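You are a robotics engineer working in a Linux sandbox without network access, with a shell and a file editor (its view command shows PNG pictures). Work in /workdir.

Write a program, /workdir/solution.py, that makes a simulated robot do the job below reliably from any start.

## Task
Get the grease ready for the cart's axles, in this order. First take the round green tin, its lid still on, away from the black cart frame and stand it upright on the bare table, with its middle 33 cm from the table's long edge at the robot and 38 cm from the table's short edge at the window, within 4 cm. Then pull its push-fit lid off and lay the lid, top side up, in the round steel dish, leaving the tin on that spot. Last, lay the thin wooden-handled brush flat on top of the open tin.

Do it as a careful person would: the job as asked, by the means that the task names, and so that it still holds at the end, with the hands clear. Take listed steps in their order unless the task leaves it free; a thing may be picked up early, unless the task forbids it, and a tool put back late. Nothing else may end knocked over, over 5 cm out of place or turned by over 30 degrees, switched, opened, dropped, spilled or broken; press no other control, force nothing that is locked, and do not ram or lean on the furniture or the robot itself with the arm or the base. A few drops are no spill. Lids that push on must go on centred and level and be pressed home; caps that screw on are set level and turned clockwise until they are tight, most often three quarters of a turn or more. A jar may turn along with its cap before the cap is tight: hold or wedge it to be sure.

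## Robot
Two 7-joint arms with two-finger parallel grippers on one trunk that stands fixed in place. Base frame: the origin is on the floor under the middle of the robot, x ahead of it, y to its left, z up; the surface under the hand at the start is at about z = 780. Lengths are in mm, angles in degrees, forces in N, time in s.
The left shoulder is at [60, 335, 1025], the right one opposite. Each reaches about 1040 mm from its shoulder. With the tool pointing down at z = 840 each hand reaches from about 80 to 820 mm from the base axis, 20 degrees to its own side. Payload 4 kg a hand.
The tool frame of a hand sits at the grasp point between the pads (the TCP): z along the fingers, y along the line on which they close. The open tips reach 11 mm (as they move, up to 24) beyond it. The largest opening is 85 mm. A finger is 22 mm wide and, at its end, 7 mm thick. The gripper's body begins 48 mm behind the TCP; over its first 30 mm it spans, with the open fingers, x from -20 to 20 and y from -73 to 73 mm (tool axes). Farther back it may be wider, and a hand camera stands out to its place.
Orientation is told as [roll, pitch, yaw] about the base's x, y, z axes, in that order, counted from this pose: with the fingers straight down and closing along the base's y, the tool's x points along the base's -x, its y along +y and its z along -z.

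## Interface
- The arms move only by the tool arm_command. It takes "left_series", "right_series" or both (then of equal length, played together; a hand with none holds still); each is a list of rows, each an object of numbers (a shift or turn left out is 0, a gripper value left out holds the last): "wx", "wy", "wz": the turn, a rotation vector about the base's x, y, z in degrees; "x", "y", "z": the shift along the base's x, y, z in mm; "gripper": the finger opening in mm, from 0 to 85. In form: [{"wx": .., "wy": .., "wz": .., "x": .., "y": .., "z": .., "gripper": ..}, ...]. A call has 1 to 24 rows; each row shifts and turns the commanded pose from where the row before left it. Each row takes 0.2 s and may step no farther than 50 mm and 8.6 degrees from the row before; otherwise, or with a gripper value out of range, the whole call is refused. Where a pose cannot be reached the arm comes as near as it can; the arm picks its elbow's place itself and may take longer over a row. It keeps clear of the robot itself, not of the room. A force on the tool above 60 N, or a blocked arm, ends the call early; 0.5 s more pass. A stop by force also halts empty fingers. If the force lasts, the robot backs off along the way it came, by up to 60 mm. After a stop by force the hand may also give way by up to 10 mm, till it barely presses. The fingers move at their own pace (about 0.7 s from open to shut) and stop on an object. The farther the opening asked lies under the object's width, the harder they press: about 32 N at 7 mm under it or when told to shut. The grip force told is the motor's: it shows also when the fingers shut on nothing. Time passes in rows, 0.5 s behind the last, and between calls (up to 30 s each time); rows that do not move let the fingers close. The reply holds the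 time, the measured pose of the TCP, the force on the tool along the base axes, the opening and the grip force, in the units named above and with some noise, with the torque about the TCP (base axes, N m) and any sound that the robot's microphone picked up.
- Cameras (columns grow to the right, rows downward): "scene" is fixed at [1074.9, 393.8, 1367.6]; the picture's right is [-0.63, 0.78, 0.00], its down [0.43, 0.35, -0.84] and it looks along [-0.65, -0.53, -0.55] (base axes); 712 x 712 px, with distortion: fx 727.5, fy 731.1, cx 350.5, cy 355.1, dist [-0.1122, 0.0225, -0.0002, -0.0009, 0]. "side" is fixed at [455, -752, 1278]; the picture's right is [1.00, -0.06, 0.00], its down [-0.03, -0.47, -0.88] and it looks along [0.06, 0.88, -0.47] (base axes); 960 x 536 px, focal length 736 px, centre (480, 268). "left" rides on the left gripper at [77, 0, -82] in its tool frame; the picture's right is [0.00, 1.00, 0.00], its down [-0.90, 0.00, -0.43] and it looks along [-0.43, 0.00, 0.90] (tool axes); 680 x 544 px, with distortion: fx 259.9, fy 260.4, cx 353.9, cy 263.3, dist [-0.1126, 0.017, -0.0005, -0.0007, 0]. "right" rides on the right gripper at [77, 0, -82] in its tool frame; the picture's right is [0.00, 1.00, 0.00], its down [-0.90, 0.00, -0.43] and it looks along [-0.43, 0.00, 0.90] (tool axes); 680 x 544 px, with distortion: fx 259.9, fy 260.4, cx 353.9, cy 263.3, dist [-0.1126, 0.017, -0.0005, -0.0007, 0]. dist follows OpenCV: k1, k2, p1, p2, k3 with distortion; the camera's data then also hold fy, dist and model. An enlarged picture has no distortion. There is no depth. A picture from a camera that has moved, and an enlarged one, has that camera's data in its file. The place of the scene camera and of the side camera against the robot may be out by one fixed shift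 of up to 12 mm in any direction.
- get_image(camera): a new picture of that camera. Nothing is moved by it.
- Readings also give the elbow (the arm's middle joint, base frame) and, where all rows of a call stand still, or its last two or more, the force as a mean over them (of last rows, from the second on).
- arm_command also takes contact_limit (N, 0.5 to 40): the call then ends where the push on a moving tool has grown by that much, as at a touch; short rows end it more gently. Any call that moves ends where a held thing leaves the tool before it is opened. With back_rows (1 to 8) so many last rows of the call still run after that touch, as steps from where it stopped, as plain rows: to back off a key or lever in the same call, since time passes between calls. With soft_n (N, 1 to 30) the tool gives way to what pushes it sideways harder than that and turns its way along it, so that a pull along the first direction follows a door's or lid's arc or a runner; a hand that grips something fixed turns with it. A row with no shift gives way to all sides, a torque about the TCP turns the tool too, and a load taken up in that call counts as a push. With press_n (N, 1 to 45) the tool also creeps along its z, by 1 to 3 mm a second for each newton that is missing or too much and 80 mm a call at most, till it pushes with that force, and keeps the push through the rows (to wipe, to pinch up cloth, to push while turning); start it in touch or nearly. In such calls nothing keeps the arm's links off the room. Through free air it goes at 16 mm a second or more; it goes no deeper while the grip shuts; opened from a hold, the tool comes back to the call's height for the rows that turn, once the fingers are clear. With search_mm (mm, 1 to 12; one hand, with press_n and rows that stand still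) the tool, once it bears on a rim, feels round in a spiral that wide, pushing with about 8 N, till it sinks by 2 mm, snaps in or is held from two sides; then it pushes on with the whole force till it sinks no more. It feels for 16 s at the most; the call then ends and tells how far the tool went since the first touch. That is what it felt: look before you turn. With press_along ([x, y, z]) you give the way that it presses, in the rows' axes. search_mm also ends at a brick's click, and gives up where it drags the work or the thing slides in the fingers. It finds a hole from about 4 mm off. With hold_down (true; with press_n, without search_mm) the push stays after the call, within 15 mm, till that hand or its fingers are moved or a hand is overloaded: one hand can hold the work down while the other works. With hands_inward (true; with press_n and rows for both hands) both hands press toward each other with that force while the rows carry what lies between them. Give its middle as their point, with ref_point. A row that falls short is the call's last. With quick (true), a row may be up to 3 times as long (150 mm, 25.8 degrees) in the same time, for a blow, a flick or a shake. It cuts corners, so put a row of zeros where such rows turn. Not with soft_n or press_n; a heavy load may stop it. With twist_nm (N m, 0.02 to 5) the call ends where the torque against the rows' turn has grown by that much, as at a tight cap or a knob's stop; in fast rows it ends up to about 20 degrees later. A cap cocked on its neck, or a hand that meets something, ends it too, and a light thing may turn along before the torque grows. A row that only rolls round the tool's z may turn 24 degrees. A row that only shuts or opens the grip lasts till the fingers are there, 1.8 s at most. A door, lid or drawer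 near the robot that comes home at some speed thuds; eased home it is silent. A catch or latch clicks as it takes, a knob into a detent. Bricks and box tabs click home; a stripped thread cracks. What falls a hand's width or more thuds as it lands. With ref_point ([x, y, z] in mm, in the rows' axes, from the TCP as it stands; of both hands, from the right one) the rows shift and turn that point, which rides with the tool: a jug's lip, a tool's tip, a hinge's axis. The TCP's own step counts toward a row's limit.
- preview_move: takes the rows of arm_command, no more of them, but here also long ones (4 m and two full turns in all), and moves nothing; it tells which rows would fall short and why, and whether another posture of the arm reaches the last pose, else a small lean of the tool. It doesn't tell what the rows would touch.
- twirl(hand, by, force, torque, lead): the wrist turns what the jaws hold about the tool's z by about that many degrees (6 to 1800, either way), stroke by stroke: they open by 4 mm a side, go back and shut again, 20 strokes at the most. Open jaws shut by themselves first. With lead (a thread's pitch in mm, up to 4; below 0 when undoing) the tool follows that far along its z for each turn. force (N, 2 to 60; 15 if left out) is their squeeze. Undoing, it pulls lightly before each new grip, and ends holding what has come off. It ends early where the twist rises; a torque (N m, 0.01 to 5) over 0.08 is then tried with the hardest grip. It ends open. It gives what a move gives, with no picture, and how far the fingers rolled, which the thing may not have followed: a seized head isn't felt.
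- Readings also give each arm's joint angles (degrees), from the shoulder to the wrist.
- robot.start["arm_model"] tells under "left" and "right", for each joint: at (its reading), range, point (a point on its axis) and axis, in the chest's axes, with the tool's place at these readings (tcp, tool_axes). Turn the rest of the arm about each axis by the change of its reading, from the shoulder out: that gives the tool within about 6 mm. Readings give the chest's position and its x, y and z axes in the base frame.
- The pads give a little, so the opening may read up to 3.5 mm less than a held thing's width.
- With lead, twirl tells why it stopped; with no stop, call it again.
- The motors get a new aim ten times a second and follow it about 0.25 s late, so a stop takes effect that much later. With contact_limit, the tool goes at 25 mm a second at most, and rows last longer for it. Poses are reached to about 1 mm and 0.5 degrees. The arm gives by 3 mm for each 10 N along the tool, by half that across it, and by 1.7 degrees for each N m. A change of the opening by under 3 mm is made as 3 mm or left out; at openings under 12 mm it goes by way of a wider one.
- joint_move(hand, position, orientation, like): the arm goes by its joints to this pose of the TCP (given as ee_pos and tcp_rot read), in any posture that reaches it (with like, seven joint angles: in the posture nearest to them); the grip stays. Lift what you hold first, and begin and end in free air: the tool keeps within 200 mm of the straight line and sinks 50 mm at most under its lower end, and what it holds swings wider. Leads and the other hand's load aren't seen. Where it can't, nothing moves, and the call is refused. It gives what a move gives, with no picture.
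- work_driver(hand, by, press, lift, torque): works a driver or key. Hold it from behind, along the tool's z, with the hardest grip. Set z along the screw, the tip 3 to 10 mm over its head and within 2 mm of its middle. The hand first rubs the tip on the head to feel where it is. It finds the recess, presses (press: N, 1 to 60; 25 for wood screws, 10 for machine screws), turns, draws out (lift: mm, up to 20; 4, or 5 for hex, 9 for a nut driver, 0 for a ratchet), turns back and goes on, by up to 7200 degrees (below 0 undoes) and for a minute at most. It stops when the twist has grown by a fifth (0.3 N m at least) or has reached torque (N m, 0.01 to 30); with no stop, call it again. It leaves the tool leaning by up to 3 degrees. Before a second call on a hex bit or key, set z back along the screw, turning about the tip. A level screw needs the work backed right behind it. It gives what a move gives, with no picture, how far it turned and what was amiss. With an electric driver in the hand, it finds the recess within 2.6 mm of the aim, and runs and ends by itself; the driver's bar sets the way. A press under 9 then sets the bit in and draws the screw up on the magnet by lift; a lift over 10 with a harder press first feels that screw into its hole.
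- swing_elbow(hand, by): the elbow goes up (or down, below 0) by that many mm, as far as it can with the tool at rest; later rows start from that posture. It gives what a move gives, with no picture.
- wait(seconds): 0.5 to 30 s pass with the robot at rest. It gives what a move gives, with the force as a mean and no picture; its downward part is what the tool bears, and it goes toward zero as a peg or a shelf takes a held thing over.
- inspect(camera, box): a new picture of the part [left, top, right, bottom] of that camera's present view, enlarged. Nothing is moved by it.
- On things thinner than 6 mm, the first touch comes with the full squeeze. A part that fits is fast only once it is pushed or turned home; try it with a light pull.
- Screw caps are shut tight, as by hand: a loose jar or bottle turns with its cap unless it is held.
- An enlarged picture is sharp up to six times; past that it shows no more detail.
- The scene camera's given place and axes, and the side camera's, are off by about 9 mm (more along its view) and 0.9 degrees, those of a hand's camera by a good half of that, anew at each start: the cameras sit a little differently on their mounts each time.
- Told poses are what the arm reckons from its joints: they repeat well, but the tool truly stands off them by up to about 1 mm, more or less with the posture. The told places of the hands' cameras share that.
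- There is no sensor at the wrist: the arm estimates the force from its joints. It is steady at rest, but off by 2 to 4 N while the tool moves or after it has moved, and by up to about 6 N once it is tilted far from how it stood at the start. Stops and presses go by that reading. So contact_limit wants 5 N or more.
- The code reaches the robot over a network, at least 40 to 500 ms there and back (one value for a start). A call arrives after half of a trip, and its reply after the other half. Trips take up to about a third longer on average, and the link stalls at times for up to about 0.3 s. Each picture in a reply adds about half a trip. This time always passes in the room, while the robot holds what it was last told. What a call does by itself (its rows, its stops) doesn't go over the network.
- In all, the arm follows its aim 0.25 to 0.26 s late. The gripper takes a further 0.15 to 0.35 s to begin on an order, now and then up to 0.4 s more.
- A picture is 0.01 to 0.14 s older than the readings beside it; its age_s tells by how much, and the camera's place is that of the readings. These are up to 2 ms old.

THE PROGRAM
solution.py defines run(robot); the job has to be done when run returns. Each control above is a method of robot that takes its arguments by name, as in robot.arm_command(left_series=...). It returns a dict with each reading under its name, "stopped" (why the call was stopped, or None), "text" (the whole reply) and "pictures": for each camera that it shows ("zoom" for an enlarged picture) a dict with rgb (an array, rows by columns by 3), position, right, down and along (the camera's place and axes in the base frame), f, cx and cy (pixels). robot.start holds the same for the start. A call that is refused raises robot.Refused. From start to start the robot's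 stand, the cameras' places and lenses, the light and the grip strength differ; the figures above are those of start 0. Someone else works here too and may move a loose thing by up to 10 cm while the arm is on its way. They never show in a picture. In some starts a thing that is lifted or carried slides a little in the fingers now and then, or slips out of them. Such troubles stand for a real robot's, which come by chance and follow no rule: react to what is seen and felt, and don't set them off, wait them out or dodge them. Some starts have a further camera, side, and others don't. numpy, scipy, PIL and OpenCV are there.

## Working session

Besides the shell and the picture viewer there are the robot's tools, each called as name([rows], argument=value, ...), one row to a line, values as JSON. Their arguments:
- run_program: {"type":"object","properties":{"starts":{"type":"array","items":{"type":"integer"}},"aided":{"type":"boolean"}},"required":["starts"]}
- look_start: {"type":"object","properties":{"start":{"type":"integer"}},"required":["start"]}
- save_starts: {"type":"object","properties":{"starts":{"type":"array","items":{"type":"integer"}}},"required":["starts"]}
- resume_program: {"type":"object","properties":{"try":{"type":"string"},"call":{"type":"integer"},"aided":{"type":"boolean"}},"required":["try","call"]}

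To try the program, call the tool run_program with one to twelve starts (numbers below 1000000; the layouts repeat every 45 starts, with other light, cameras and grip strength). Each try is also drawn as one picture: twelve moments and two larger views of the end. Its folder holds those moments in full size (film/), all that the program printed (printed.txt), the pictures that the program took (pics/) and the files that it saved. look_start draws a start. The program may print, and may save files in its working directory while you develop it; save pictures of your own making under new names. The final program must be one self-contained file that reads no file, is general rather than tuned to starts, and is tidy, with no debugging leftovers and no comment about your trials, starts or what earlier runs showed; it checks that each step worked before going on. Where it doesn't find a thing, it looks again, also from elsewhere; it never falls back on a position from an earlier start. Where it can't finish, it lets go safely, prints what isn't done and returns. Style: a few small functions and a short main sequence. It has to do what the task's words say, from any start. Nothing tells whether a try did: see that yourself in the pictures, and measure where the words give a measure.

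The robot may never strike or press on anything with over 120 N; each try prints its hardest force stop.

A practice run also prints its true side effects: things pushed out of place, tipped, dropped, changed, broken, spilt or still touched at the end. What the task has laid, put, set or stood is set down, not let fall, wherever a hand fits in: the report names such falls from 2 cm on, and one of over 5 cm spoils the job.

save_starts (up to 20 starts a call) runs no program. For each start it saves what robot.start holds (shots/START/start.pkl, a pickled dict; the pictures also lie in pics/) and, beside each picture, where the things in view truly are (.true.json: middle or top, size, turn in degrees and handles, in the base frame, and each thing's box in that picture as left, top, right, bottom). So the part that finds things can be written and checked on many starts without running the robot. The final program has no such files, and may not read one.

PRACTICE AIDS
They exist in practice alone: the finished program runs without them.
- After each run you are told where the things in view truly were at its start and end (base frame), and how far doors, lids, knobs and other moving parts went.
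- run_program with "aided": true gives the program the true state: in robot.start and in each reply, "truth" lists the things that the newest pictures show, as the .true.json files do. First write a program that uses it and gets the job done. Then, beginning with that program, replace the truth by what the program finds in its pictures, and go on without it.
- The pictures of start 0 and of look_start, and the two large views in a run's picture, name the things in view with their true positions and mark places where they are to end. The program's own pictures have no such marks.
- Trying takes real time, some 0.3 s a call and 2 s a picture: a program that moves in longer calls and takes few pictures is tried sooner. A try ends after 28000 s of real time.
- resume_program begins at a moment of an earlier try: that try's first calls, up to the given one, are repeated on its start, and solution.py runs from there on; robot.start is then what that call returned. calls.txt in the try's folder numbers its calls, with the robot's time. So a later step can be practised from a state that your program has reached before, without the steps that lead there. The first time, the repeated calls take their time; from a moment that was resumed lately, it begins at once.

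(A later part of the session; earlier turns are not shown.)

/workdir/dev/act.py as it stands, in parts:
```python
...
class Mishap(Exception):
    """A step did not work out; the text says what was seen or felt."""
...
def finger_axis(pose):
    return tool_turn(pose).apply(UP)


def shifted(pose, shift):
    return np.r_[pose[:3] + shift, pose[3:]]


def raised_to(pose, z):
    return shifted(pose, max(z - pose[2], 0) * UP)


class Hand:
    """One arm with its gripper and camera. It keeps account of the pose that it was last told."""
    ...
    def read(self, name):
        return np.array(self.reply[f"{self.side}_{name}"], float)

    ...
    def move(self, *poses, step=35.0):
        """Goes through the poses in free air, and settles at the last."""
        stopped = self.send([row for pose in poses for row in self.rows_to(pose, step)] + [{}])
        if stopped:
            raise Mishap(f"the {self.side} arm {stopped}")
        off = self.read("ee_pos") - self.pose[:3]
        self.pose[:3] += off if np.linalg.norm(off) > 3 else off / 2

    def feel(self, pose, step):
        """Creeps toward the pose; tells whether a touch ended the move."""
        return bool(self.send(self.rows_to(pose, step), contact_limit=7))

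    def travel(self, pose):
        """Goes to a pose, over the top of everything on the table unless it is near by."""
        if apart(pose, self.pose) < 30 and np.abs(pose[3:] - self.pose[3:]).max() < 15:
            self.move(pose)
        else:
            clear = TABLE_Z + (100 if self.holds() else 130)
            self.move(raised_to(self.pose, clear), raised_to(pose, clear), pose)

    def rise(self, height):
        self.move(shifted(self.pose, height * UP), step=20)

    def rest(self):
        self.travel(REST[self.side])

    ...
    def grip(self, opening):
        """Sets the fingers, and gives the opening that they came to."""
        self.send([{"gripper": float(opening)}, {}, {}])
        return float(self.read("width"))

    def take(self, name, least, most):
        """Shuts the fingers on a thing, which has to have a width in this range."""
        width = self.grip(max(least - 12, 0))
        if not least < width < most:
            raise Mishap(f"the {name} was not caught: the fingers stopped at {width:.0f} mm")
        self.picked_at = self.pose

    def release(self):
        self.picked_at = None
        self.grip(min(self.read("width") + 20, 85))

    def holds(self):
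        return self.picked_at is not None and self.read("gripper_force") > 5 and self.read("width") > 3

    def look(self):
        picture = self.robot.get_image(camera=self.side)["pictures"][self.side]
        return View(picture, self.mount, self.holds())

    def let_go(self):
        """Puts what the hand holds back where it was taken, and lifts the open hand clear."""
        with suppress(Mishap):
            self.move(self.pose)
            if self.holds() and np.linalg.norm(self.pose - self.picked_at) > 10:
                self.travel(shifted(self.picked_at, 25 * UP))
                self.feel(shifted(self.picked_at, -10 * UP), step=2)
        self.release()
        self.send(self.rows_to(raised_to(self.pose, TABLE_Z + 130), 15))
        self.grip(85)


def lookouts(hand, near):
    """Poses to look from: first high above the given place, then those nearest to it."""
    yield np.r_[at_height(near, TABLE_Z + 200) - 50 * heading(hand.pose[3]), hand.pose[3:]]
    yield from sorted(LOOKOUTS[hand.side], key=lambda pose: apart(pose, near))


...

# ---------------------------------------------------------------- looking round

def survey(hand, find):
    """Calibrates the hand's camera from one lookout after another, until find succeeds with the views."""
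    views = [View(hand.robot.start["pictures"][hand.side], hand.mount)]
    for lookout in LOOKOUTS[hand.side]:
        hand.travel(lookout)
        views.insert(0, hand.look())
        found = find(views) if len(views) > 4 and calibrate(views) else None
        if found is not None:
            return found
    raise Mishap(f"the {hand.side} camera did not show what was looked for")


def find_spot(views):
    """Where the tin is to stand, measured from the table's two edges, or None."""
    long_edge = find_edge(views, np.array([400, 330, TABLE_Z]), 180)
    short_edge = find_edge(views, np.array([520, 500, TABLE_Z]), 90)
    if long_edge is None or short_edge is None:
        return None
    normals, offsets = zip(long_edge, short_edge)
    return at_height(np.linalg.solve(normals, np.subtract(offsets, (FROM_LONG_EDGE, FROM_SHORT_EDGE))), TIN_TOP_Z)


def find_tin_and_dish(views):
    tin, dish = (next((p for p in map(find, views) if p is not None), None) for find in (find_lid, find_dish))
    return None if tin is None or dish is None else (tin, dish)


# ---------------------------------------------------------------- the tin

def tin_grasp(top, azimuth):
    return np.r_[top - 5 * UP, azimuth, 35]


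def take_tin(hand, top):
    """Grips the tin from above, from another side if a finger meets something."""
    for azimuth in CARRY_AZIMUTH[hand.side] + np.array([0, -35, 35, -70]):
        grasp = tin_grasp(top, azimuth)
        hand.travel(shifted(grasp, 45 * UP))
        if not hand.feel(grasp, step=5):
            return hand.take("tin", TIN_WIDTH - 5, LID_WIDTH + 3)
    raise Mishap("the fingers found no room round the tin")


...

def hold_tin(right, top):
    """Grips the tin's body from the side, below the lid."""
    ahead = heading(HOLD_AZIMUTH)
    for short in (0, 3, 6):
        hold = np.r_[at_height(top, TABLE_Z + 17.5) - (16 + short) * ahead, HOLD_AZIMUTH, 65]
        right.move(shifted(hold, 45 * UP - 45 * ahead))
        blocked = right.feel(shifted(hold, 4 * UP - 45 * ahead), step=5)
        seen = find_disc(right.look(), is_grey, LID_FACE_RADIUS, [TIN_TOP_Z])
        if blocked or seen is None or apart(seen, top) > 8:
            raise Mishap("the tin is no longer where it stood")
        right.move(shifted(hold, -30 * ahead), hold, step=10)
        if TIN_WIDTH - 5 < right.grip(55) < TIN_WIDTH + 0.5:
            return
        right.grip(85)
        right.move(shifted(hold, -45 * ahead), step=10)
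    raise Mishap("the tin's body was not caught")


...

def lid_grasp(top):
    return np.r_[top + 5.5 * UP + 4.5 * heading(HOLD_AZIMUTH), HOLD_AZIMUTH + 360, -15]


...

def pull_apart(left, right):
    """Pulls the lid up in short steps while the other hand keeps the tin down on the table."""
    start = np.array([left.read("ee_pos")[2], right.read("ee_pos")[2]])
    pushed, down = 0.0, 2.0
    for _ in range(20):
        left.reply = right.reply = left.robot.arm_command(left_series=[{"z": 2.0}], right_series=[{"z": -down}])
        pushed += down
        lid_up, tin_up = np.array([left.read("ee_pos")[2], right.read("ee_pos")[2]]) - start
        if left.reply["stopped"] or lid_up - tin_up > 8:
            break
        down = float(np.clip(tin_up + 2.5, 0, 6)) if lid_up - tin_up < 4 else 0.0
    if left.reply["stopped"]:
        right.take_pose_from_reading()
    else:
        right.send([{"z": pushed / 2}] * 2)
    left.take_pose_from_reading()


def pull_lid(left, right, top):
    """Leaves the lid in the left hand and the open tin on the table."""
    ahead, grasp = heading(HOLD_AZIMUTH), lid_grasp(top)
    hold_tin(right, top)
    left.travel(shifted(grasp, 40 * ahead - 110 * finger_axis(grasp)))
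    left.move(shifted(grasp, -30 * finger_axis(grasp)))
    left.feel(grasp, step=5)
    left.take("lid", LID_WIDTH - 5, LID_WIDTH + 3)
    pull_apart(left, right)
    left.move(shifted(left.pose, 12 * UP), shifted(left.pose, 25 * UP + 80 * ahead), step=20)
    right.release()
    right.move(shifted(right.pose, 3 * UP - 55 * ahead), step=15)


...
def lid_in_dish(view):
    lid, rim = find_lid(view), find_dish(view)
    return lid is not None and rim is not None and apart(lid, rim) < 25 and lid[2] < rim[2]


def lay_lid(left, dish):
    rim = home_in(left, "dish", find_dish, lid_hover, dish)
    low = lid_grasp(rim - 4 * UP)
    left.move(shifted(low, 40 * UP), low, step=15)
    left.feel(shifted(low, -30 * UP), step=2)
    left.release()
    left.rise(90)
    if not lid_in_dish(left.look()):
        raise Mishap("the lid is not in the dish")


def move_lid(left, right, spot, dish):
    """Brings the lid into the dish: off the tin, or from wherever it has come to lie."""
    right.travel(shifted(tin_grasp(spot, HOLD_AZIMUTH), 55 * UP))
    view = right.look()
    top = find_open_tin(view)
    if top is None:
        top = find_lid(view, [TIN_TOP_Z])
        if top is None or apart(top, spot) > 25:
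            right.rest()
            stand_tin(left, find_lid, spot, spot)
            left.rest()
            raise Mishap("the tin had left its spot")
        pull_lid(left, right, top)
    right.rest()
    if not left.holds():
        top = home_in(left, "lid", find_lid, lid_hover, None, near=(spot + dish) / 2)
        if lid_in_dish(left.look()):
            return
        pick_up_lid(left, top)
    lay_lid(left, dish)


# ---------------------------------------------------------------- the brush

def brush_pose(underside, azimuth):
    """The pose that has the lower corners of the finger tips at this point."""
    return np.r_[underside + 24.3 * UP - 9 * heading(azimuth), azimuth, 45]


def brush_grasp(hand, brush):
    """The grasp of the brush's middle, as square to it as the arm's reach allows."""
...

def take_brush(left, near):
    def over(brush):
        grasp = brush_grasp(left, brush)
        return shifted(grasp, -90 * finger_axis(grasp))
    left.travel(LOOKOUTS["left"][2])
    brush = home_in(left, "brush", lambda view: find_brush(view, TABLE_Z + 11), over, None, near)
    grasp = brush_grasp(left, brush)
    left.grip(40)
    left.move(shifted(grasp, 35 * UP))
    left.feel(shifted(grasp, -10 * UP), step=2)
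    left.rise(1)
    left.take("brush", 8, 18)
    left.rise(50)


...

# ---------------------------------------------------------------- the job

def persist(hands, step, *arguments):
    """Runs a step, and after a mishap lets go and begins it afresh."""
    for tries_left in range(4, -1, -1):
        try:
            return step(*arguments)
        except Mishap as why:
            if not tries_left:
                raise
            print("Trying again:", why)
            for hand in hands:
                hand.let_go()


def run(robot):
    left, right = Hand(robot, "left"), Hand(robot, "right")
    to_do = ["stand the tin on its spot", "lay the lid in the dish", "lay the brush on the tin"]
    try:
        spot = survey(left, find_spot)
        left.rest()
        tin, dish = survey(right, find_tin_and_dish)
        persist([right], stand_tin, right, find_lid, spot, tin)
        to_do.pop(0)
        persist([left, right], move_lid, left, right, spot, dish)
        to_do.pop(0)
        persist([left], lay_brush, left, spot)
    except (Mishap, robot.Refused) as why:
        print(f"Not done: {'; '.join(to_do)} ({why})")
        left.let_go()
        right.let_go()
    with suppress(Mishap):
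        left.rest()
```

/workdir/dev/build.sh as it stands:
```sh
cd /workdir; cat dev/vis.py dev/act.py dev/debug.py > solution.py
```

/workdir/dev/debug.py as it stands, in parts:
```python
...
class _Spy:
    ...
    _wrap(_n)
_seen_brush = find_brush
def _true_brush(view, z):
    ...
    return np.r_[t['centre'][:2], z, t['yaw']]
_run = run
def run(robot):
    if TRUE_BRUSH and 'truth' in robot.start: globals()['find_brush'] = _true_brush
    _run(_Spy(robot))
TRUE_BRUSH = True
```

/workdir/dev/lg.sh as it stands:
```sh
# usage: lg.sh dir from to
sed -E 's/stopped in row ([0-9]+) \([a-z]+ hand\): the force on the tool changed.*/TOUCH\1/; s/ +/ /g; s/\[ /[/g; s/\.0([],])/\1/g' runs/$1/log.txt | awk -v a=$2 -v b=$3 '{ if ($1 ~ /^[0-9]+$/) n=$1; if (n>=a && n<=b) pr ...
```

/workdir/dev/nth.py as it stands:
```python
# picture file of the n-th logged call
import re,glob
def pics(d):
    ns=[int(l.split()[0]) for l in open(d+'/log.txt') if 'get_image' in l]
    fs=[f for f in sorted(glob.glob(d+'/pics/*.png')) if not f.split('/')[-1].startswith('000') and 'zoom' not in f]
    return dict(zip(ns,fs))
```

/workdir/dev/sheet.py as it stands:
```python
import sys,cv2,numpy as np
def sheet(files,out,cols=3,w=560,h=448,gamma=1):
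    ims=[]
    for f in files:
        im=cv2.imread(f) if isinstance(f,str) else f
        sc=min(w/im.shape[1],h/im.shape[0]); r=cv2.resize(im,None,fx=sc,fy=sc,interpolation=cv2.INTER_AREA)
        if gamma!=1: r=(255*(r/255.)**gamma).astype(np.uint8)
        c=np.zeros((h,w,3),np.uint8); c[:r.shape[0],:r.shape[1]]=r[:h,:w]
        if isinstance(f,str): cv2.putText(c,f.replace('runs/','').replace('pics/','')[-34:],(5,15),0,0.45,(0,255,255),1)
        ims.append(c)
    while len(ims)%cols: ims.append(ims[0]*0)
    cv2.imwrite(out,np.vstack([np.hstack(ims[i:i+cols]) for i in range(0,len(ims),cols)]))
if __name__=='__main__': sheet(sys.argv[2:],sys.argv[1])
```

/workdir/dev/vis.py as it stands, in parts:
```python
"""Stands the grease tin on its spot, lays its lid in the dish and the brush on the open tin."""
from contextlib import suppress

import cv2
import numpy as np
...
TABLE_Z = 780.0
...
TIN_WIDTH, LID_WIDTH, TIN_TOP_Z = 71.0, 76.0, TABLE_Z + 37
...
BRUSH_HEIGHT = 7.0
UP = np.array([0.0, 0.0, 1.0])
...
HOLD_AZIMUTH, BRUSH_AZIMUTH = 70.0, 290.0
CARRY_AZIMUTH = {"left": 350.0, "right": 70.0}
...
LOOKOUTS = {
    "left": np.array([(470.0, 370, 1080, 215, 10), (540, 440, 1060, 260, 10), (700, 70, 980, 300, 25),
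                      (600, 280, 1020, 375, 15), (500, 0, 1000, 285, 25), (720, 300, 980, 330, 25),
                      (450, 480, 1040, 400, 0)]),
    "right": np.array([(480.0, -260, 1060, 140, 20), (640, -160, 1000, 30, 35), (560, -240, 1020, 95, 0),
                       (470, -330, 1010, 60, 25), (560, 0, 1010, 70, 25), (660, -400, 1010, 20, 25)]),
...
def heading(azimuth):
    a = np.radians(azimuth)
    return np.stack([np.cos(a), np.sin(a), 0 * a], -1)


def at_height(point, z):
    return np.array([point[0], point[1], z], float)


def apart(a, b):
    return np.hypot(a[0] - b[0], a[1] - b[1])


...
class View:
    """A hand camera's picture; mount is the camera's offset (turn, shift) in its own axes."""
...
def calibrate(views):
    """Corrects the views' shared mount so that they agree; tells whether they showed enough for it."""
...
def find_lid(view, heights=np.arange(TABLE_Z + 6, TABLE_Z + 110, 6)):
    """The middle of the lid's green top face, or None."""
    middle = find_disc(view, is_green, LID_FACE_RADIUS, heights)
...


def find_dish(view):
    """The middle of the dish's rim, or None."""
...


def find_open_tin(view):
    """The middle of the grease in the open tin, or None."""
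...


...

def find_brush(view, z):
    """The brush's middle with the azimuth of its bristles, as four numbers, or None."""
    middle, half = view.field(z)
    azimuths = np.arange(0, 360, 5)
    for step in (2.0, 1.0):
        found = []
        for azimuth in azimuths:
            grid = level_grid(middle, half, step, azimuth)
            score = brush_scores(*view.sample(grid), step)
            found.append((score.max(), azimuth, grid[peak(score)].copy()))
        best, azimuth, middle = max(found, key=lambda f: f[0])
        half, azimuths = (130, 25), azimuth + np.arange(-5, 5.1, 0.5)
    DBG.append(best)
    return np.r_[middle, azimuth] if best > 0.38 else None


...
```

```bash
cd /workdir && python3 - <<'E'
s=open('dev/act.py').read()
def rep(a,b):
    global s
    assert s.count(a)==1,(s.count(a),a)
    s=s.replace(a,b)
def between(a,b,new):
    global s
    i=s.index(a); j=s.index(b,i); s=s[:i]+new+s[j:]

between("def lookouts(hand, near):","def find_spot(views):",'''# ---------------------------------------------------------------- looking round

def lookouts(hand, guess):
    """Poses to look from: first high above the place of a guess, then one after another, nearest first."""
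    near = hand.pose if guess is None else guess
    if guess is not None:
        yield np.r_[at_height(guess, TABLE_Z + 180) - 50 * heading(hand.pose[3]), hand.pose[3:]]
    yield from sorted(LOOKOUTS[hand.side], key=lambda pose: apart(pose, near))


def home_in(hand, name, find, hover, guess):
    """Hovers at a thing until a fresh picture shows it where the hand expects it."""
    elsewhere, misses = lookouts(hand, guess), 0
    for _ in range(20):
        if guess is None:
            pose = next(elsewhere, None)
            if pose is None:
                break
            hand.travel(pose)
            guess = find(hand.look())
            continue
        aside = min(misses, 1) * (30 * UP + 35 * heading(hand.pose[3] + 90 * (-1) ** misses))
        hand.travel(shifted(hover(guess), aside))
        found = find(hand.look())
        if found is not None and np.abs(hover(found) - hover(guess)).max() < 6:
            return found
        guess, misses = found, misses + (found is None)
    raise Mishap(f"the {name} was not found")


def survey(hand, *finders):
    """Calibrates the hand's camera from one lookout after another, until all finders succeed with the views."""
    views, found = [View(hand.robot.start["pictures"][hand.side], hand.mount)], None
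    for lookout in LOOKOUTS[hand.side]:
        hand.travel(lookout)
        views.insert(0, hand.look())
        if len(views) > 4 and calibrate(views):
            found = [find(views) for find in finders]
            if all(place is not None for place in found):
                break
    if found is None:
        raise Mishap(f"the {hand.side} camera's pictures do not agree")
    return found


def in_any(find):
    """Makes a finder for one view into a finder for several."""
    return lambda views: next((place for place in map(find, views) if place is not None), None)


''')
between("def find_tin_and_dish(views):","# ---------------------------------------------------------------- the tin","")
between("def take_tin(hand, top):","def hold_tin(",'''def see_tin(hand, find, guess, azimuth):
    return home_in(hand, "tin", find, lambda top: shifted(tin_grasp(top, azimuth), 45 * UP), guess)


def take_tin(hand, find, top):
    """Grips the tin from above; if a finger meets something, it looks again and comes from another side."""
    azimuth = CARRY_AZIMUTH[hand.side]
    for other in azimuth + np.array([-35, 35, -70, 0]):
        hand.travel(shifted(tin_grasp(top, azimuth), 45 * UP))
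        if not hand.feel(tin_grasp(top, azimuth), step=5):
            return hand.take("tin", TIN_WIDTH - 5, LID_WIDTH + 3)
        azimuth, top = other, see_tin(hand, find, top, other)
    raise Mishap("the fingers found no room round the tin")


def stand_tin(hand, find, spot, guess):
    """Carries the tin to the spot, unless it is seen to stand there."""
    azimuth = CARRY_AZIMUTH[hand.side]
    top = see_tin(hand, find, guess, azimuth)
    if np.linalg.norm(top - spot) < 20:
        return
    take_tin(hand, find, top)
    lifted, above = shifted(hand.pose, 42 * UP), tin_grasp(spot + 20 * UP, azimuth)
    hand.move(lifted, raised_to(0.35 * lifted + 0.65 * above, lifted[2]), above, step=25)
    hand.feel(shifted(above, -32 * UP), step=2)
    hand.release()
    if np.linalg.norm(see_tin(hand, find, spot, azimuth) - spot) > 20:
        raise Mishap("the tin does not stand on its spot")


''')
rep('''        if TIN_WIDTH - 5 < right.grip(55) < TIN_WIDTH + 0.5:
            return
''','''        if is_tin_body(right.grip(55)):
            return
''')
rep('''def hold_tin(right, top):''','''def is_tin_body(width):
    return TIN_WIDTH - 5 < width < TIN_WIDTH + 0.5


def hold_tin(right, top):''')
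rep('''    right.release()
    right.move(shifted(right.pose, 3 * UP - 55 * ahead), step=15)
''','''    tin_stayed = is_tin_body(right.grip(55))
    right.grip(85)
    right.move(shifted(right.pose, 3 * UP - 55 * ahead), step=15)
    if not (tin_stayed and left.holds()):
        raise Mishap("the lid did not come off in the hand")
''')
between("def lay_lid(left, dish):","def move_lid(",'''def lay_lid(left, rim):
    """Lowers the lid and lets go once it rests inside the rim."""
    for _ in range(3):
        rim = home_in(left, "dish", find_dish, lid_hover, rim)
        left.move(lid_grasp(rim + 35 * UP), lid_grasp(rim + 20 * UP), step=15)
        touched = left.feel(lid_grasp(rim - 27 * UP), step=2)
        if touched and left.pose[2] < lid_grasp(rim - 3 * UP)[2]:
            left.release()
            left.rise(90)
            if lid_in_dish(left.look()):
                return
            break
    raise Mishap("the lid is not in the dish")


''')
rep('''lid_hover, None, near=(spot + dish) / 2)''','''lid_hover, None)''')
between("def take_brush(left, near):","# ---------------------------------------------------------------- the job",'''def take_brush(left, guess):
    def over(brush):
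        grasp = brush_grasp(left, brush)
        return shifted(grasp, -90 * finger_axis(grasp))
    grasp = brush_grasp(left, home_in(left, "brush", find_brush, over, guess))
    left.grip(40)
    left.move(shifted(grasp, 35 * UP))
    left.feel(shifted(grasp, -10 * UP), step=2)
    left.rise(1)
    left.take("brush", 8, 18)
    left.rise(50)


def brush_on_tin(left, spot):
    """Looks whether the brush lies on the tin, and the tin stands on its spot."""
    pose = brush_pose(spot, BRUSH_AZIMUTH)
    for aside in (0, 40, -40):
        left.travel(shifted(pose, aside * heading(BRUSH_AZIMUTH + 90) - 100 * finger_axis(pose)))
        brush = find_brush(left.look(), TIN_TOP_Z + BRUSH_HEIGHT - 1)
        if brush is not None:
            return apart(brush, spot) < 40
    return False


def lay_brush(left, spot, guess):
    def laid(tin):
        return brush_pose(at_height(tin, TIN_TOP_Z), BRUSH_AZIMUTH)

    def before(tin):
        return shifted(laid(tin), 25 * UP - 95 * heading(BRUSH_AZIMUTH))
    stand_tin(left, find_open_tin, spot, spot)
    take_brush(left, guess)
    left.move(before(spot), step=25)
    tin = home_in(left, "open tin", find_open_tin, before, spot)
    if apart(tin, spot) > 28:
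        raise Mishap("the tin has left its spot")
    left.move(shifted(laid(tin), 25 * UP), shifted(laid(tin), 10 * UP), step=15)
    if not left.feel(shifted(laid(tin), -12 * UP), step=1):
        raise Mishap("the brush did not meet the tin")
    left.release()
    left.rise(40)
    left.grip(85)
    if not brush_on_tin(left, spot):
        raise Mishap("the brush does not lie on the tin")


''')
between("            for hand in hands:\n","    with suppress(Mishap):\n        left.rest()",'''            for hand in hands:
                hand.let_go()
                hand.rest()


def run(robot):
    left, right = Hand(robot, "left"), Hand(robot, "right")
    to_do = ["stand the tin on its spot", "lay the lid in the dish", "lay the brush on the tin"]
    try:
        spot, brush = survey(left, find_spot, in_any(find_brush))
        if spot is None:
            raise Mishap("the table's edges were not found")
        left.rest()
        tin, dish = survey(right, in_any(find_lid), in_any(find_dish))
        persist([right], stand_tin, right, find_lid, spot, tin)
        to_do.pop(0)
        persist([left, right], move_lid, left, right, spot, dish)
        to_do.pop(0)
        persist([left], lay_brush, left, spot, brush)
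        left.rest()
    except (Mishap, robot.Refused) as why:
        print(f"Not done: {'; '.join(to_do)} ({why})")
        for hand in (left, right):
            with suppress(Mishap, robot.Refused):
                hand.let_go()
                hand.rest()
''')
rep("    with suppress(Mishap):\n        left.rest()\n","")
open('dev/act.py','w').write(s)
v=open('dev/vis.py').read()
v=v.replace("def find_brush(view, z):","def find_brush(view, z=TABLE_Z + 11):").replace("(700, 70, 980, 300, 25)","(690, 50, 940, 300, 25)")
open('dev/vis.py','w').write(v)
d=open('dev/debug.py').read()
d=d[:d.index("_seen_brush = ")]+"_run = run\ndef run(robot):\n    _run(_Spy(robot))\n"
open('dev/debug.py','w').write(d)
E
sh dev/build.sh && python3 -m pyflakes solution.py 2>/dev/null; python3 -c "import ast;ast.parse(open('solution.py').read())"; tail -45 dev/act.py
```

```text
        raise Mishap("the brush did not meet the tin")
    left.release()
    left.rise(40)
    left.grip(85)
    if not brush_on_tin(left, spot):
        raise Mishap("the brush does not lie on the tin")


# ---------------------------------------------------------------- the job

def persist(hands, step, *arguments):
    """Runs a step, and after a mishap lets go and begins it afresh."""
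    for tries_left in range(4, -1, -1):
        try:
            return step(*arguments)
        except Mishap as why:
            if not tries_left:
                raise
            print("Trying again:", why)
            for hand in hands:
                hand.let_go()
                hand.rest()


def run(robot):
    left, right = Hand(robot, "left"), Hand(robot, "right")
    to_do = ["stand the tin on its spot", "lay the lid in the dish", "lay the brush on the tin"]
    try:
        spot, brush = survey(left, find_spot, in_any(find_brush))
        if spot is None:
            raise Mishap("the table's edges were not found")
        left.rest()
        tin, dish = survey(right, in_any(find_lid), in_any(find_dish))
        persist([right], stand_tin, right, find_lid, spot, tin)
        to_do.pop(0)
        persist([left, right], move_lid, left, right, spot, dish)
        to_do.pop(0)
        persist([left], lay_brush, left, spot, brush)
        left.rest()
    except (Mishap, robot.Refused) as why:
        print(f"Not done: {'; '.join(to_do)} ({why})")
        for hand in (left, right):
            with suppress(Mishap, robot.Refused):
                hand.let_go()
                hand.rest()
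```

run_program(starts=[0,5,11,13,19], aided=true)

```text
start 0: the program ran to its end; ended at 176 s after 91 calls; force stops 0; side effects: none; picture: runs/013_start0/film.png
truly, at the start (base frame, mm): grease tin middle [523.0, -289.0, 844.0], turned 90.0 degrees; assembly table right end top [660.0, 140.0, 780.0], turned 90.0 degrees; grease brush middle [770.0, -119.0, 792.0], turned 90.0 degrees; wheel fitting sheet middle [465.0, 135.0, 780.0], its own corners [[583.0, 1.0, 780.0], [563.0, 284.0, 780.0], [347.0, 269.0, 780.0], [367.0, -14.0, 780.0]], 100% lying open; grease tin lid middle [523.0, -289.0, 859.0], turned 90.0 degrees; lock nut middle [563.0, -218.0, 849.0], turned 90.0 degrees; steel parts dish middle [440.0, -130.0, 809.0], turned 90.0 degrees; lock nut middle [383.0, -542.0, 849.0], turned 90.0 degrees; tow handle middle [812.0, 400.0, 793.0], turned 90.0 degrees
truly, at the end (base frame, mm): grease tin middle [665.0, 140.0, 798.0], turned 84.0 degrees; assembly table right end top [660.0, 140.0, 780.0], turned 90.0 degrees; grease brush middle [665.0, 142.0, 819.0], turned 110.0 degrees; lock nut middle [563.0, -218.0, 849.0], turned 90.0 degrees; tow handle middle [812.0, 400.0, 793.0], turned 90.0 degrees; instruction leaflet middle [616.0, -468.0, 797.0], its own corners [[681.0, -634.0, 790.0], [757.0, -361.0, 788.0], [551.0, -302.0, 806.0], [475.0, -576.0, 801.0]], 100% lying open; rear axle assembly middle [668.0, -471.0, 798.0], turned 80.0 degrees; grease tin lid middle [439.0, -134.0, 807.0], turned 85.0 degrees; steel parts dish middle [440.0, -130.0, 809.0], turned 90.0 degrees; lock nut middle [383.0, -542.0, 849.0], turned 90.0 degrees; wheel fitting sheet middle [465.0, 135.0, 780.0], its own corners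 [[583.0, 1.0, 780.0], [563.0, 284.0, 780.0], [347.0, 269.0, 780.0], [367.0, -14.0, 780.0]], 100% lying open; rubber mallet middle [950.0, 245.0, 809.0], turned -177.0 degrees; cart chassis middle [773.0, -549.0, 857.0], turned 90.0 degrees; flattened carton middle [718.0, -665.0, 784.0], turned 90.0 degrees; left rear strut middle [874.0, 119.0, 785.0], turned 123.0 degrees
Trying again: the right arm stopped in row 6 (right hand): the held thing left the tool; the commanded pose is now the measured one

start 5: the program ran to its end; ended at 157 s after 79 calls; force stops 0; side effects: none; picture: runs/013_start5/film.png
truly, at the start (base frame, mm): grease tin middle [523.0, -289.0, 844.0], turned 90.0 degrees; assembly table right end top [660.0, 140.0, 780.0], turned 90.0 degrees; grease brush middle [770.0, -119.0, 792.0], turned 90.0 degrees; grease tin lid middle [523.0, -289.0, 859.0], turned 90.0 degrees; lock nut middle [563.0, -218.0, 849.0], turned 90.0 degrees; steel parts dish middle [440.0, -130.0, 809.0], turned 90.0 degrees; wheel fitting sheet middle [465.0, 135.0, 780.0], its own corners [[583.0, 1.0, 780.0], [563.0, 284.0, 780.0], [347.0, 269.0, 780.0], [367.0, -14.0, 780.0]], 100% lying open; instruction leaflet middle [616.0, -468.0, 797.0], its own corners [[681.0, -634.0, 790.0], [757.0, -361.0, 788.0], [551.0, -302.0, 806.0], [475.0, -576.0, 801.0]], 100% lying open; lock nut middle [383.0, -542.0, 849.0], turned 90.0 degrees; rear axle assembly middle [668.0, -471.0, 798.0], turned 80.0 degrees
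truly, at the end (base frame, mm): grease tin middle [660.0, 141.0, 798.0], turned 90.0 degrees; assembly table right end top [660.0, 140.0, 780.0], turned 90.0 degrees; grease brush middle [660.0, 143.0, 819.0], turned 111.0 degrees; lock nut middle [563.0, -218.0, 849.0], turned 90.0 degrees; tow handle middle [812.0, 400.0, 793.0], turned 90.0 degrees; instruction leaflet middle [616.0, -468.0, 797.0], its own corners [[681.0, -634.0, 790.0], [757.0, -361.0, 788.0], [551.0, -302.0, 806.0], [475.0, -576.0, 801.0]], 100% lying open; rear axle assembly middle [668.0, -471.0, 798.0], turned 80.0 degrees; grease tin lid middle [440.0, -132.0, 807.0], turned 88.0 degrees; steel parts dish middle [440.0, -130.0, 809.0], turned 90.0 degrees; lock nut middle [383.0, -542.0, 849.0], turned 90.0 degrees; wheel fitting sheet middle [465.0, 135.0, 780.0], its own corners [[583.0, 1.0, 780.0], [563.0, 284.0, 780.0], [347.0, 269.0, 780.0], [367.0, -14.0, 780.0]], 100% lying open; rubber mallet middle [950.0, 245.0, 809.0], turned -177.0 degrees; cart chassis middle [773.0, -549.0, 857.0], turned 90.0 degrees; flattened carton middle [718.0, -665.0, 784.0], turned 90.0 degrees; left rear strut middle [874.0, 119.0, 785.0], turned 123.0 degrees

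start 11: the program ran to its end; ended at 169 s after 83 calls; force stops 0; side effects: none; picture: runs/013_start11/film.png
truly, at the start (base frame, mm): grease tin middle [473.0, -240.0, 844.0], turned 90.0 degrees; assembly table right end top [610.0, 190.0, 780.0], turned 90.0 degrees; grease brush middle [720.0, -69.0, 792.0], turned 90.0 degrees; grease tin lid middle [473.0, -240.0, 859.0], turned 90.0 degrees; lock nut middle [513.0, -168.0, 849.0], turned 90.0 degrees; wheel fitting sheet middle [415.0, 185.0, 780.0], its own corners [[533.0, 51.0, 780.0], [513.0, 334.0, 780.0], [297.0, 319.0, 780.0], [317.0, 36.0, 780.0]], 100% lying open; instruction leaflet middle [566.0, -418.0, 797.0], its own corners [[631.0, -584.0, 790.0], [707.0, -311.0, 788.0], [501.0, -253.0, 806.0], [425.0, -526.0, 801.0]], 100% lying open; lock nut middle [333.0, -492.0, 849.0], turned 90.0 degrees; steel parts dish middle [390.0, -80.0, 809.0], turned 90.0 degrees; rear axle assembly middle [618.0, -421.0, 798.0], turned 80.0 degrees
truly, at the end (base frame, mm): grease tin middle [610.0, 194.0, 798.0], turned 89.0 degrees; assembly table right end top [610.0, 190.0, 780.0], turned 90.0 degrees; grease brush middle [610.0, 193.0, 819.0], turned 109.0 degrees; instruction leaflet middle [566.0, -418.0, 797.0], its own corners [[631.0, -584.0, 790.0], [707.0, -311.0, 788.0], [501.0, -253.0, 806.0], [425.0, -526.0, 801.0]], 100% lying open; lock nut middle [513.0, -168.0, 849.0], turned 90.0 degrees; rear axle assembly middle [618.0, -421.0, 798.0], turned 80.0 degrees; tow handle middle [762.0, 450.0, 793.0], turned 90.0 degrees; rubber mallet middle [900.0, 295.0, 809.0], turned -177.0 degrees; lock nut middle [333.0, -492.0, 849.0], turned 90.0 degrees;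 cart chassis middle [723.0, -499.0, 857.0], turned 90.0 degrees; wheel fitting sheet middle [415.0, 185.0, 780.0], its own corners [[533.0, 51.0, 780.0], [513.0, 334.0, 780.0], [297.0, 319.0, 780.0], [317.0, 36.0, 780.0]], 100% lying open; grease tin lid middle [388.0, -83.0, 807.0], turned 87.0 degrees; steel parts dish middle [390.0, -80.0, 809.0], turned 90.0 degrees; left rear strut middle [824.0, 169.0, 785.0], turned 123.0 degrees; flattened carton middle [668.0, -615.0, 784.0], turned 90.0 degrees; tie bar middle [904.0, -596.0, 904.0], turned to 0.0 degrees (shut 0.0, open 30.0)
truly, parts that move: tie bar turns from 0 (shut) to 30 (open) degrees: 0 at the start, 0 to 0 on the way, 0 at the end

start 13: the program ran to its end; ended at 156 s after 78 calls; force stops 0; side effects: none; picture: runs/013_start13/film.png
truly, at the start (base frame, mm): grease tin middle [573.0, -239.0, 844.0], turned 90.0 degrees; assembly table right end top [710.0, 190.0, 780.0], turned 90.0 degrees; grease brush middle [820.0, -69.0, 792.0], turned 90.0 degrees; grease tin lid middle [573.0, -239.0, 859.0], turned 90.0 degrees; wheel fitting sheet middle [515.0, 185.0, 780.0], its own corners [[633.0, 51.0, 780.0], [613.0, 334.0, 780.0], [397.0, 319.0, 780.0], [417.0, 36.0, 780.0]], 100% lying open; lock nut middle [613.0, -168.0, 849.0], turned 90.0 degrees; lock nut middle [433.0, -492.0, 849.0], turned 90.0 degrees; steel parts dish middle [490.0, -80.0, 809.0], turned 90.0 degrees; instruction leaflet middle [666.0, -418.0, 797.0], its own corners [[731.0, -584.0, 790.0], [807.0, -311.0, 788.0], [601.0, -252.0, 806.0], [525.0, -526.0, 801.0]], 100% lying open; rear axle assembly middle [718.0, -421.0, 798.0], turned 80.0 degrees; tow handle middle [862.0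, 450.0, 793.0], turned 90.0 degrees
truly, at the end (base frame, mm): grease tin middle [710.0, 190.0, 798.0], turned 90.0 degrees; assembly table right end top [710.0, 190.0, 780.0], turned 90.0 degrees; grease brush middle [711.0, 190.0, 819.0], turned 112.0 degrees; lock nut middle [613.0, -168.0, 849.0], turned 90.0 degrees; instruction leaflet middle [666.0, -418.0, 797.0], its own corners [[731.0, -584.0, 790.0], [807.0, -311.0, 788.0], [601.0, -252.0, 806.0], [525.0, -526.0, 801.0]], 100% lying open; lock nut middle [433.0, -492.0, 849.0], turned 90.0 degrees; rear axle assembly middle [718.0, -421.0, 798.0], turned 80.0 degrees; tow handle middle [862.0, 450.0, 793.0], turned 90.0 degrees; wheel fitting sheet middle [515.0, 185.0, 780.0], its own corners [[633.0, 51.0, 780.0], [613.0, 334.0, 780.0], [397.0, 319.0, 780.0], [417.0, 36.0, 780.0]], 100% lying open; grease tin lid middle [489.0, -85.0, 807.0], turned 86.0 degrees; steel parts dish middle [490.0, -80.0, 809.0], turned 90.0 degrees; rubber mallet middle [1000.0, 295.0, 809.0], turned -177.0 degrees; cart chassis middle [823.0, -499.0, 857.0], turned 90.0 degrees; flattened carton middle [768.0, -615.0, 784.0], turned 90.0 degrees; left rear strut middle [924.0, 169.0, 785.0], turned 123.0 degrees

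start 19: the program ran to its end; ended at 204 s after 115 calls; force stops 0; side effects: none; picture: runs/013_start19/film.png
truly, at the start (base frame, mm): grease tin middle [522.0, -240.0, 844.0], turned 90.0 degrees; assembly table right end top [660.0, 190.0, 780.0], turned 90.0 degrees; grease brush middle [770.0, -70.0, 792.0], turned 90.0 degrees; wheel fitting sheet middle [465.0, 185.0, 780.0], its own corners [[583.0, 51.0, 780.0], [563.0, 334.0, 780.0], [347.0, 319.0, 780.0], [367.0, 36.0, 780.0]], 100% lying open; grease tin lid middle [522.0, -240.0, 859.0], turned 90.0 degrees; lock nut middle [562.0, -168.0, 849.0], turned 90.0 degrees; steel parts dish middle [440.0, -80.0, 809.0], turned 90.0 degrees; tow handle middle [813.0, 450.0, 793.0], turned 90.0 degrees; lock nut middle [383.0, -492.0, 849.0], turned 90.0 degrees; rubber mallet middle [950.0, 295.0, 809.0], turned -177.0 degrees; instruction leaflet middle [616.0, -418.0, 797.0], its own corners [[680.0, -584.0, 790.0], [757.0, -311.0, 788.0], [551.0, -253.0, 806.0], [474.0, -526.0, 801.0]], 100% lying open
truly, at the end (base frame, mm): grease tin middle [658.0, 190.0, 798.0], turned 89.0 degrees; assembly table right end top [660.0, 190.0, 780.0], turned 90.0 degrees; grease brush middle [770.0, -70.0, 792.0], turned 90.0 degrees; lock nut middle [562.0, -168.0, 849.0], turned 90.0 degrees; instruction leaflet middle [616.0, -418.0, 797.0], its own corners [[680.0, -584.0, 790.0], [757.0, -311.0, 788.0], [551.0, -253.0, 806.0], [474.0, -526.0, 801.0]], 100% lying open; rear axle assembly middle [668.0, -422.0, 798.0], turned 80.0 degrees; tow handle middle [813.0, 450.0, 793.0], turned 90.0 degrees; grease tin lid middle [669.0, 194.0, 818.0], turned 94.0 degrees; lock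 nut middle [383.0, -492.0, 849.0], turned 90.0 degrees; wheel fitting sheet middle [465.0, 185.0, 780.0], its own corners [[583.0, 51.0, 780.0], [563.0, 334.0, 780.0], [347.0, 319.0, 780.0], [367.0, 36.0, 780.0]], 100% lying open; steel parts dish middle [440.0, -80.0, 809.0], turned 90.0 degrees; rubber mallet middle [950.0, 295.0, 809.0], turned -177.0 degrees; cart chassis middle [773.0, -499.0, 857.0], turned 90.0 degrees; flattened carton middle [718.0, -615.0, 784.0], turned 90.0 degrees; left rear strut middle [874.0, 169.0, 785.0], turned 123.0 degrees
Trying again: the left arm stopped in row 1 (left hand): the held thing left the tool; the commanded pose is now the measured one
Trying again: the tin is no longer where it stood
Trying again: the tin is no longer where it stood
Trying again: the tin is no longer where it stood
Not done: lay the lid in the dish; lay the brush on the tin (the tin is no longer where it stood)
```

```bash
cd /workdir && sh dev/lg.sh 013_start0 20 36 150 | grep -v "w 85.* 0\.[01]$"; echo; sh dev/lg.sh 013_start19 36 66 170 | grep -v "w 85.* 0\.[01]$"; python3 - <<'E'
import sys; sys.path.insert(0,'dev')
from nth import pics
from sheet import sheet
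p=pics('runs/013_start19'); ks=[k for k in p if k>45][:2]
q=pics('runs/013_start0'); k0=[k for k in q if k>23][:1]
sheet([p[k] for k in ks]+[q[k] for k in k0],'t1.png',cols=3,w=480,h=384)
E
```

```text
22 t45 R 3 [521.9 -288.2 857.8] [0. 35. -109.9] F [-2.8 0.1 0.3] w 74.5 32.0
23 t47 R 22 [547.4 -211.8 899.1] [-0.1 34.8 -110. ] F [-1.6 -1.1 0.3] w 54.3 0.0 stopped in row 6 (right hand): the held thing left the tool; the comm
24 t48 R 2 [547.4 -211.7 899. ] [-0.1 35. -109.9] F [-1.9 -1.9 1.3] w 54.3 0.1
25 t49 R 3 [547.4 -211.8 899. ] [-0.1 35. -109.9] F [-1.8 -1.9 1.2] w 74.1 0.0
26 t50 R 1 [547.7 -211.7 910.5] [0. 35. -109.9] F [-2.1 0. -0.9] w 74.5 0.1
30 get_image right tin [524, -272, 844] y84 t0 brush [770, -119, 792] y90 t0 tin lid [524, -272, 859] y84 t0 dish [440, -130, 809] y90 t0
 find_lid [522.8 -271.1 862.2] ['0.96'] 0.7s
32 get_image right tin [524, -272, 844] y84 t0 brush [770, -119, 792] y90 t0 tin lid [524, -272, 859] y84 t0 dish [440, -130, 809] y90 t0
 find_lid [523. -270.8 862.7] ['0.96'] 0.7s
35 t64 R 3 [522.8 -271.3 857.9] [0. 34.8 -109.7] F [0.3 -0.9 -0.5] w 73.3 31.9
36 t69 R 22 [663.5 140.1 831.4] [0.1 35.1 -110.1] F [-1.8 -1. 0.4] w 73.3 31.5

38 t77 L 3 [659.8 192.9 823.3] [0. -14.8 -110. ] F [-0.8 1.6 1.5] w 74.7 39.8
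39 t78 L 1 [659.8 192.8 823.3] [0. -14.7 -110. ] F [-2.1 1.9 -0.4] w 74.7 39.8
39 t78 R 1 [654.3 172.8 796.9] [0.3 65.1 -110. ] F [1.7 -1.6 2.2] w 69.6 40.0
40 t78 L 1 [659.8 193. 823.3] [-0.1 -14.7 -109.9] F [-1.5 2.2 -6.1] w 74.7 40.1
40 t78 R 1 [654.3 173. 796.9] [0.1 65.2 -110.1] F [1.4 -1.7 4.9] w 69.6 40.2
41 t79 L 1 [659.8 193.6 824.2] [0. -14.5 -109.9] F [-0.2 2.6 -11.3] w 74.7 40.1
41 t79 R 1 [654.8 173.8 797.5] [0.3 65.5 -109.9] F [1.3 -3.3 9. ] w 69.6 39.2
42 t80 L 1 [659.3 193.6 824.2] [-0.1 -14.6 -109.8] F [0.9 2. -14.2] w 74.7 39.7
42 t80 R 1 [654.2 173.8 797.2] [0.4 65.8 -109.8] F [-0.7 -2.3 12.3] w 69.6 39.6
43 t81 L 1 [659.8 193.8 824.3] [-0.2 -14.5 -109.8] F [1.5 2.6 -17.1] w 74.7 39.7
43 t81 R 1 [654.7 174.2 797.2] [0.4 66.1 -109.7] F [-0.6 -3.4 15.9] w 69.6 39.6
44 t83 L 1 [660.8 191.7 837.6] [0.5 -14.7 -110.1] F [0.3 -0.2 -1.3] w 59.1 0.1 heard: pop stopped in row 1 (left hand): the held thing left the tool; the commanded pose i
44 t83 R 1 [654.4 173.7 796.7] [0. 65.9 -110. ] F [1.4 -1.4 0.3] w 69.6 39.8 heard: pop stopped in row 1 (left hand): the held thing left the tool; the commanded pose is 
45 t84 L 7 [660.6 192. 846.4] [-0.1 -14.8 -109.9] F [0.6 -0.7 -1.3] w 59.1 0.0 stopped in row 1 (left hand): the held thing left the tool; the commanded pose is now the 
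46 t85 L 2 [660.7 192. 846.4] [-0.1 -14.8 -109.9] F [0.8 -0.8 -1.4] w 59.1 0.1
47 t87 L 3 [660.7 192. 846.4] [-0.1 -14.8 -109.9] F [0.8 -0.8 -1.5] w 79.2 0.1
48 t88 L 5 [660.8 192.1 910.4] [0. -14.7 -109.9] F [0.9 0.2 -2.4] w 79.2 0.0
51 t93 R 2 [654.3 173.6 796.7] [0. 65.9 -110.1] F [0.2 -1.1 -0.8] w 69.6 39.9
57 get_image right tin [658, 190, 798] y89 t0 brush [770, -70, 792] y90 t0 tin lid [669, 194, 818] y94 t13 dish [440, -80, 809] y90 t0
 find_open_tin None ['0.39'] 0.1s
 find_lid [669.1 193.3 817.2] ['0.98'] 0.0s
60 get_image right tin [658, 190, 798] y89 t0 brush [770, -70, 792] y90 t0 tin lid [669, 194, 818] y94 t13 dish [440, -80, 809] y90 t0
```

View /workdir/t1.png

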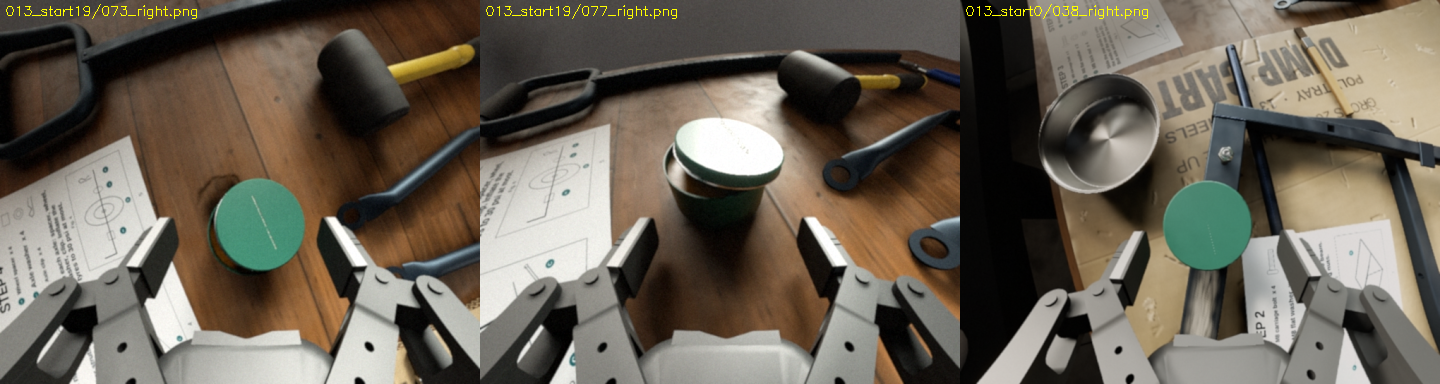

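```bash
cd /workdir && python3 - <<'E'
s=open('dev/act.py').read()
def rep(a,b):
    global s
    assert s.count(a)==1,(s.count(a),a)
    s=s.replace(a,b)
def between(a,b,new):
    global s
    i=s.index(a); j=s.index(b,i); s=s[:i]+new+s[j:]
between("def lid_grasp(top):","def pull_apart(",'''def lid_grasp(top, azimuth=HOLD_AZIMUTH + 360, lean=-15):
    return np.r_[top + 5.5 * UP - 0.3 * lean * heading(azimuth), azimuth, lean]


def lid_hover(top, *way):
    grasp = lid_grasp(raised_to(top, TIN_TOP_Z), *way)
    return shifted(grasp, 50 * UP - 60 * heading(grasp[3]))


''')
between("def pull_lid(left, right, top):","# ---------------------------------------------------------------- the brush",'''def pull_lid(left, right, known):
    """One hand holds the tin on its spot, the other pulls the lid off."""
    right.travel(shifted(tin_grasp(known.spot, HOLD_AZIMUTH), 55 * UP))
    top = find_lid(right.look(), [TIN_TOP_Z])
    if top is None or apart(top, known.spot) > 25:
        right.rest()
        stand_tin(left, find_lid, known.spot, known.spot)
        raise Mishap("the tin had left its spot")
    ahead, grasp = heading(HOLD_AZIMUTH), lid_grasp(top)
    hold_tin(right, top)
    left.travel(shifted(grasp, 40 * ahead - 110 * finger_axis(grasp)))
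    left.move(shifted(grasp, -30 * finger_axis(grasp)))
    left.feel(grasp, step=5)
    left.take("lid", LID_WIDTH - 5, LID_WIDTH + 3)
    known.tin, known.lid_is_loose = top, True
    pull_apart(left, right)
    left.move(shifted(left.pose, 12 * UP), shifted(left.pose, 25 * UP + 80 * ahead), step=20)
    known.lid_is_loose = is_tin_body(right.grip(55))
    right.grip(85)
    right.move(shifted(right.pose, 3 * UP - 55 * ahead), step=15)
    right.rest()


def pick_up_lid(left, top, known):
    """Picks up the loose lid, with the fingers to either side of the line to the tin or dish next to it."""
    x, y, _ = top - min(known.tin, known.dish, key=lambda place: apart(place, top))
    grasp = lid_grasp(top, (np.degrees(np.arctan2(y, x)) - 250) % 180 + 250, 15)
    left.travel(raised_to(shifted(grasp, 30 * UP), TIN_TOP_Z + 35))
    left.feel(shifted(grasp, -8 * UP), step=2.5)
    left.rise(5.5)
    left.take("lid", LID_WIDTH - 5, LID_WIDTH + 3)
    left.rise(25)
    if apart(top, known.tin) < 8:
        left.move(shifted(lid_hover(top, *grasp[3:]), -20 * UP - 30 * heading(grasp[3])))
        known.lid_is_loose = find_open_tin(left.look()) is not None


def lid_in_dish(view):
    lid, rim = find_lid(view), find_dish(view)
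    return lid is not None and rim is not None and apart(lid, rim) < 30 and lid[2] < rim[2]


def lay_lid(left, known):
    """Lowers the lid and lets go once it rests inside the rim."""
    way = left.picked_at[3:]
    for _ in range(3):
        known.dish = home_in(left, "dish", find_dish, lambda rim: lid_hover(rim, *way), known.dish)
        level = lid_grasp(known.dish, *way)
        left.move(shifted(level, 35 * UP), shifted(level, 20 * UP), step=15)
        if left.feel(shifted(level, -27 * UP), step=2) and left.pose[2] < level[2] - 3:
            left.release()
            left.rise(90)
            if lid_in_dish(left.look()):
                return
            break
    raise Mishap("the lid is not in the dish")


def move_lid(left, right, known):
    """Brings the lid into the dish: off the tin, or from wherever it has come to lie."""
    if known.lid_is_loose:
        top = home_in(left, "lid", find_lid, lid_hover, known.tin)
        if lid_in_dish(left.look()):
            return
        pick_up_lid(left, top, known)
    else:
        pull_lid(left, right, known)
    if not known.lid_is_loose:
        raise Mishap("the tin came up with its lid")
    lay_lid(left, known)


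''')
rep('''        persist([right], stand_tin, right, find_lid, spot, tin)
''','''        known = SimpleNamespace(spot=spot, tin=tin, dish=dish, lid_is_loose=False)
        persist([right], stand_tin, right, find_lid, spot, tin)
''')
rep("move_lid, left, right, spot, dish)","move_lid, left, right, known)")
open('dev/act.py','w').write(s)
v=open('dev/vis.py').read()
v=v.replace("from contextlib import suppress\n","from contextlib import suppress\nfrom types import SimpleNamespace\n")
open('dev/vis.py','w').write(v)
E
sh dev/build.sh; python3 -c "import ast;ast.parse(open('solution.py').read())"
```

```text
(no output)
```

```bash
cd /workdir && python3 - <<'E'
s=open('dev/act.py').read()
a='''    if not known.lid_is_loose:
        raise Mishap("the tin came up with its lid")
'''
assert a in s
s=s.replace(a,'''    if not (known.lid_is_loose and left.holds()):
        raise Mishap("the hand does not hold the lid alone")
''')
open('dev/act.py','w').write(s)
E
sh dev/build.sh
```

```text
(no output)
```

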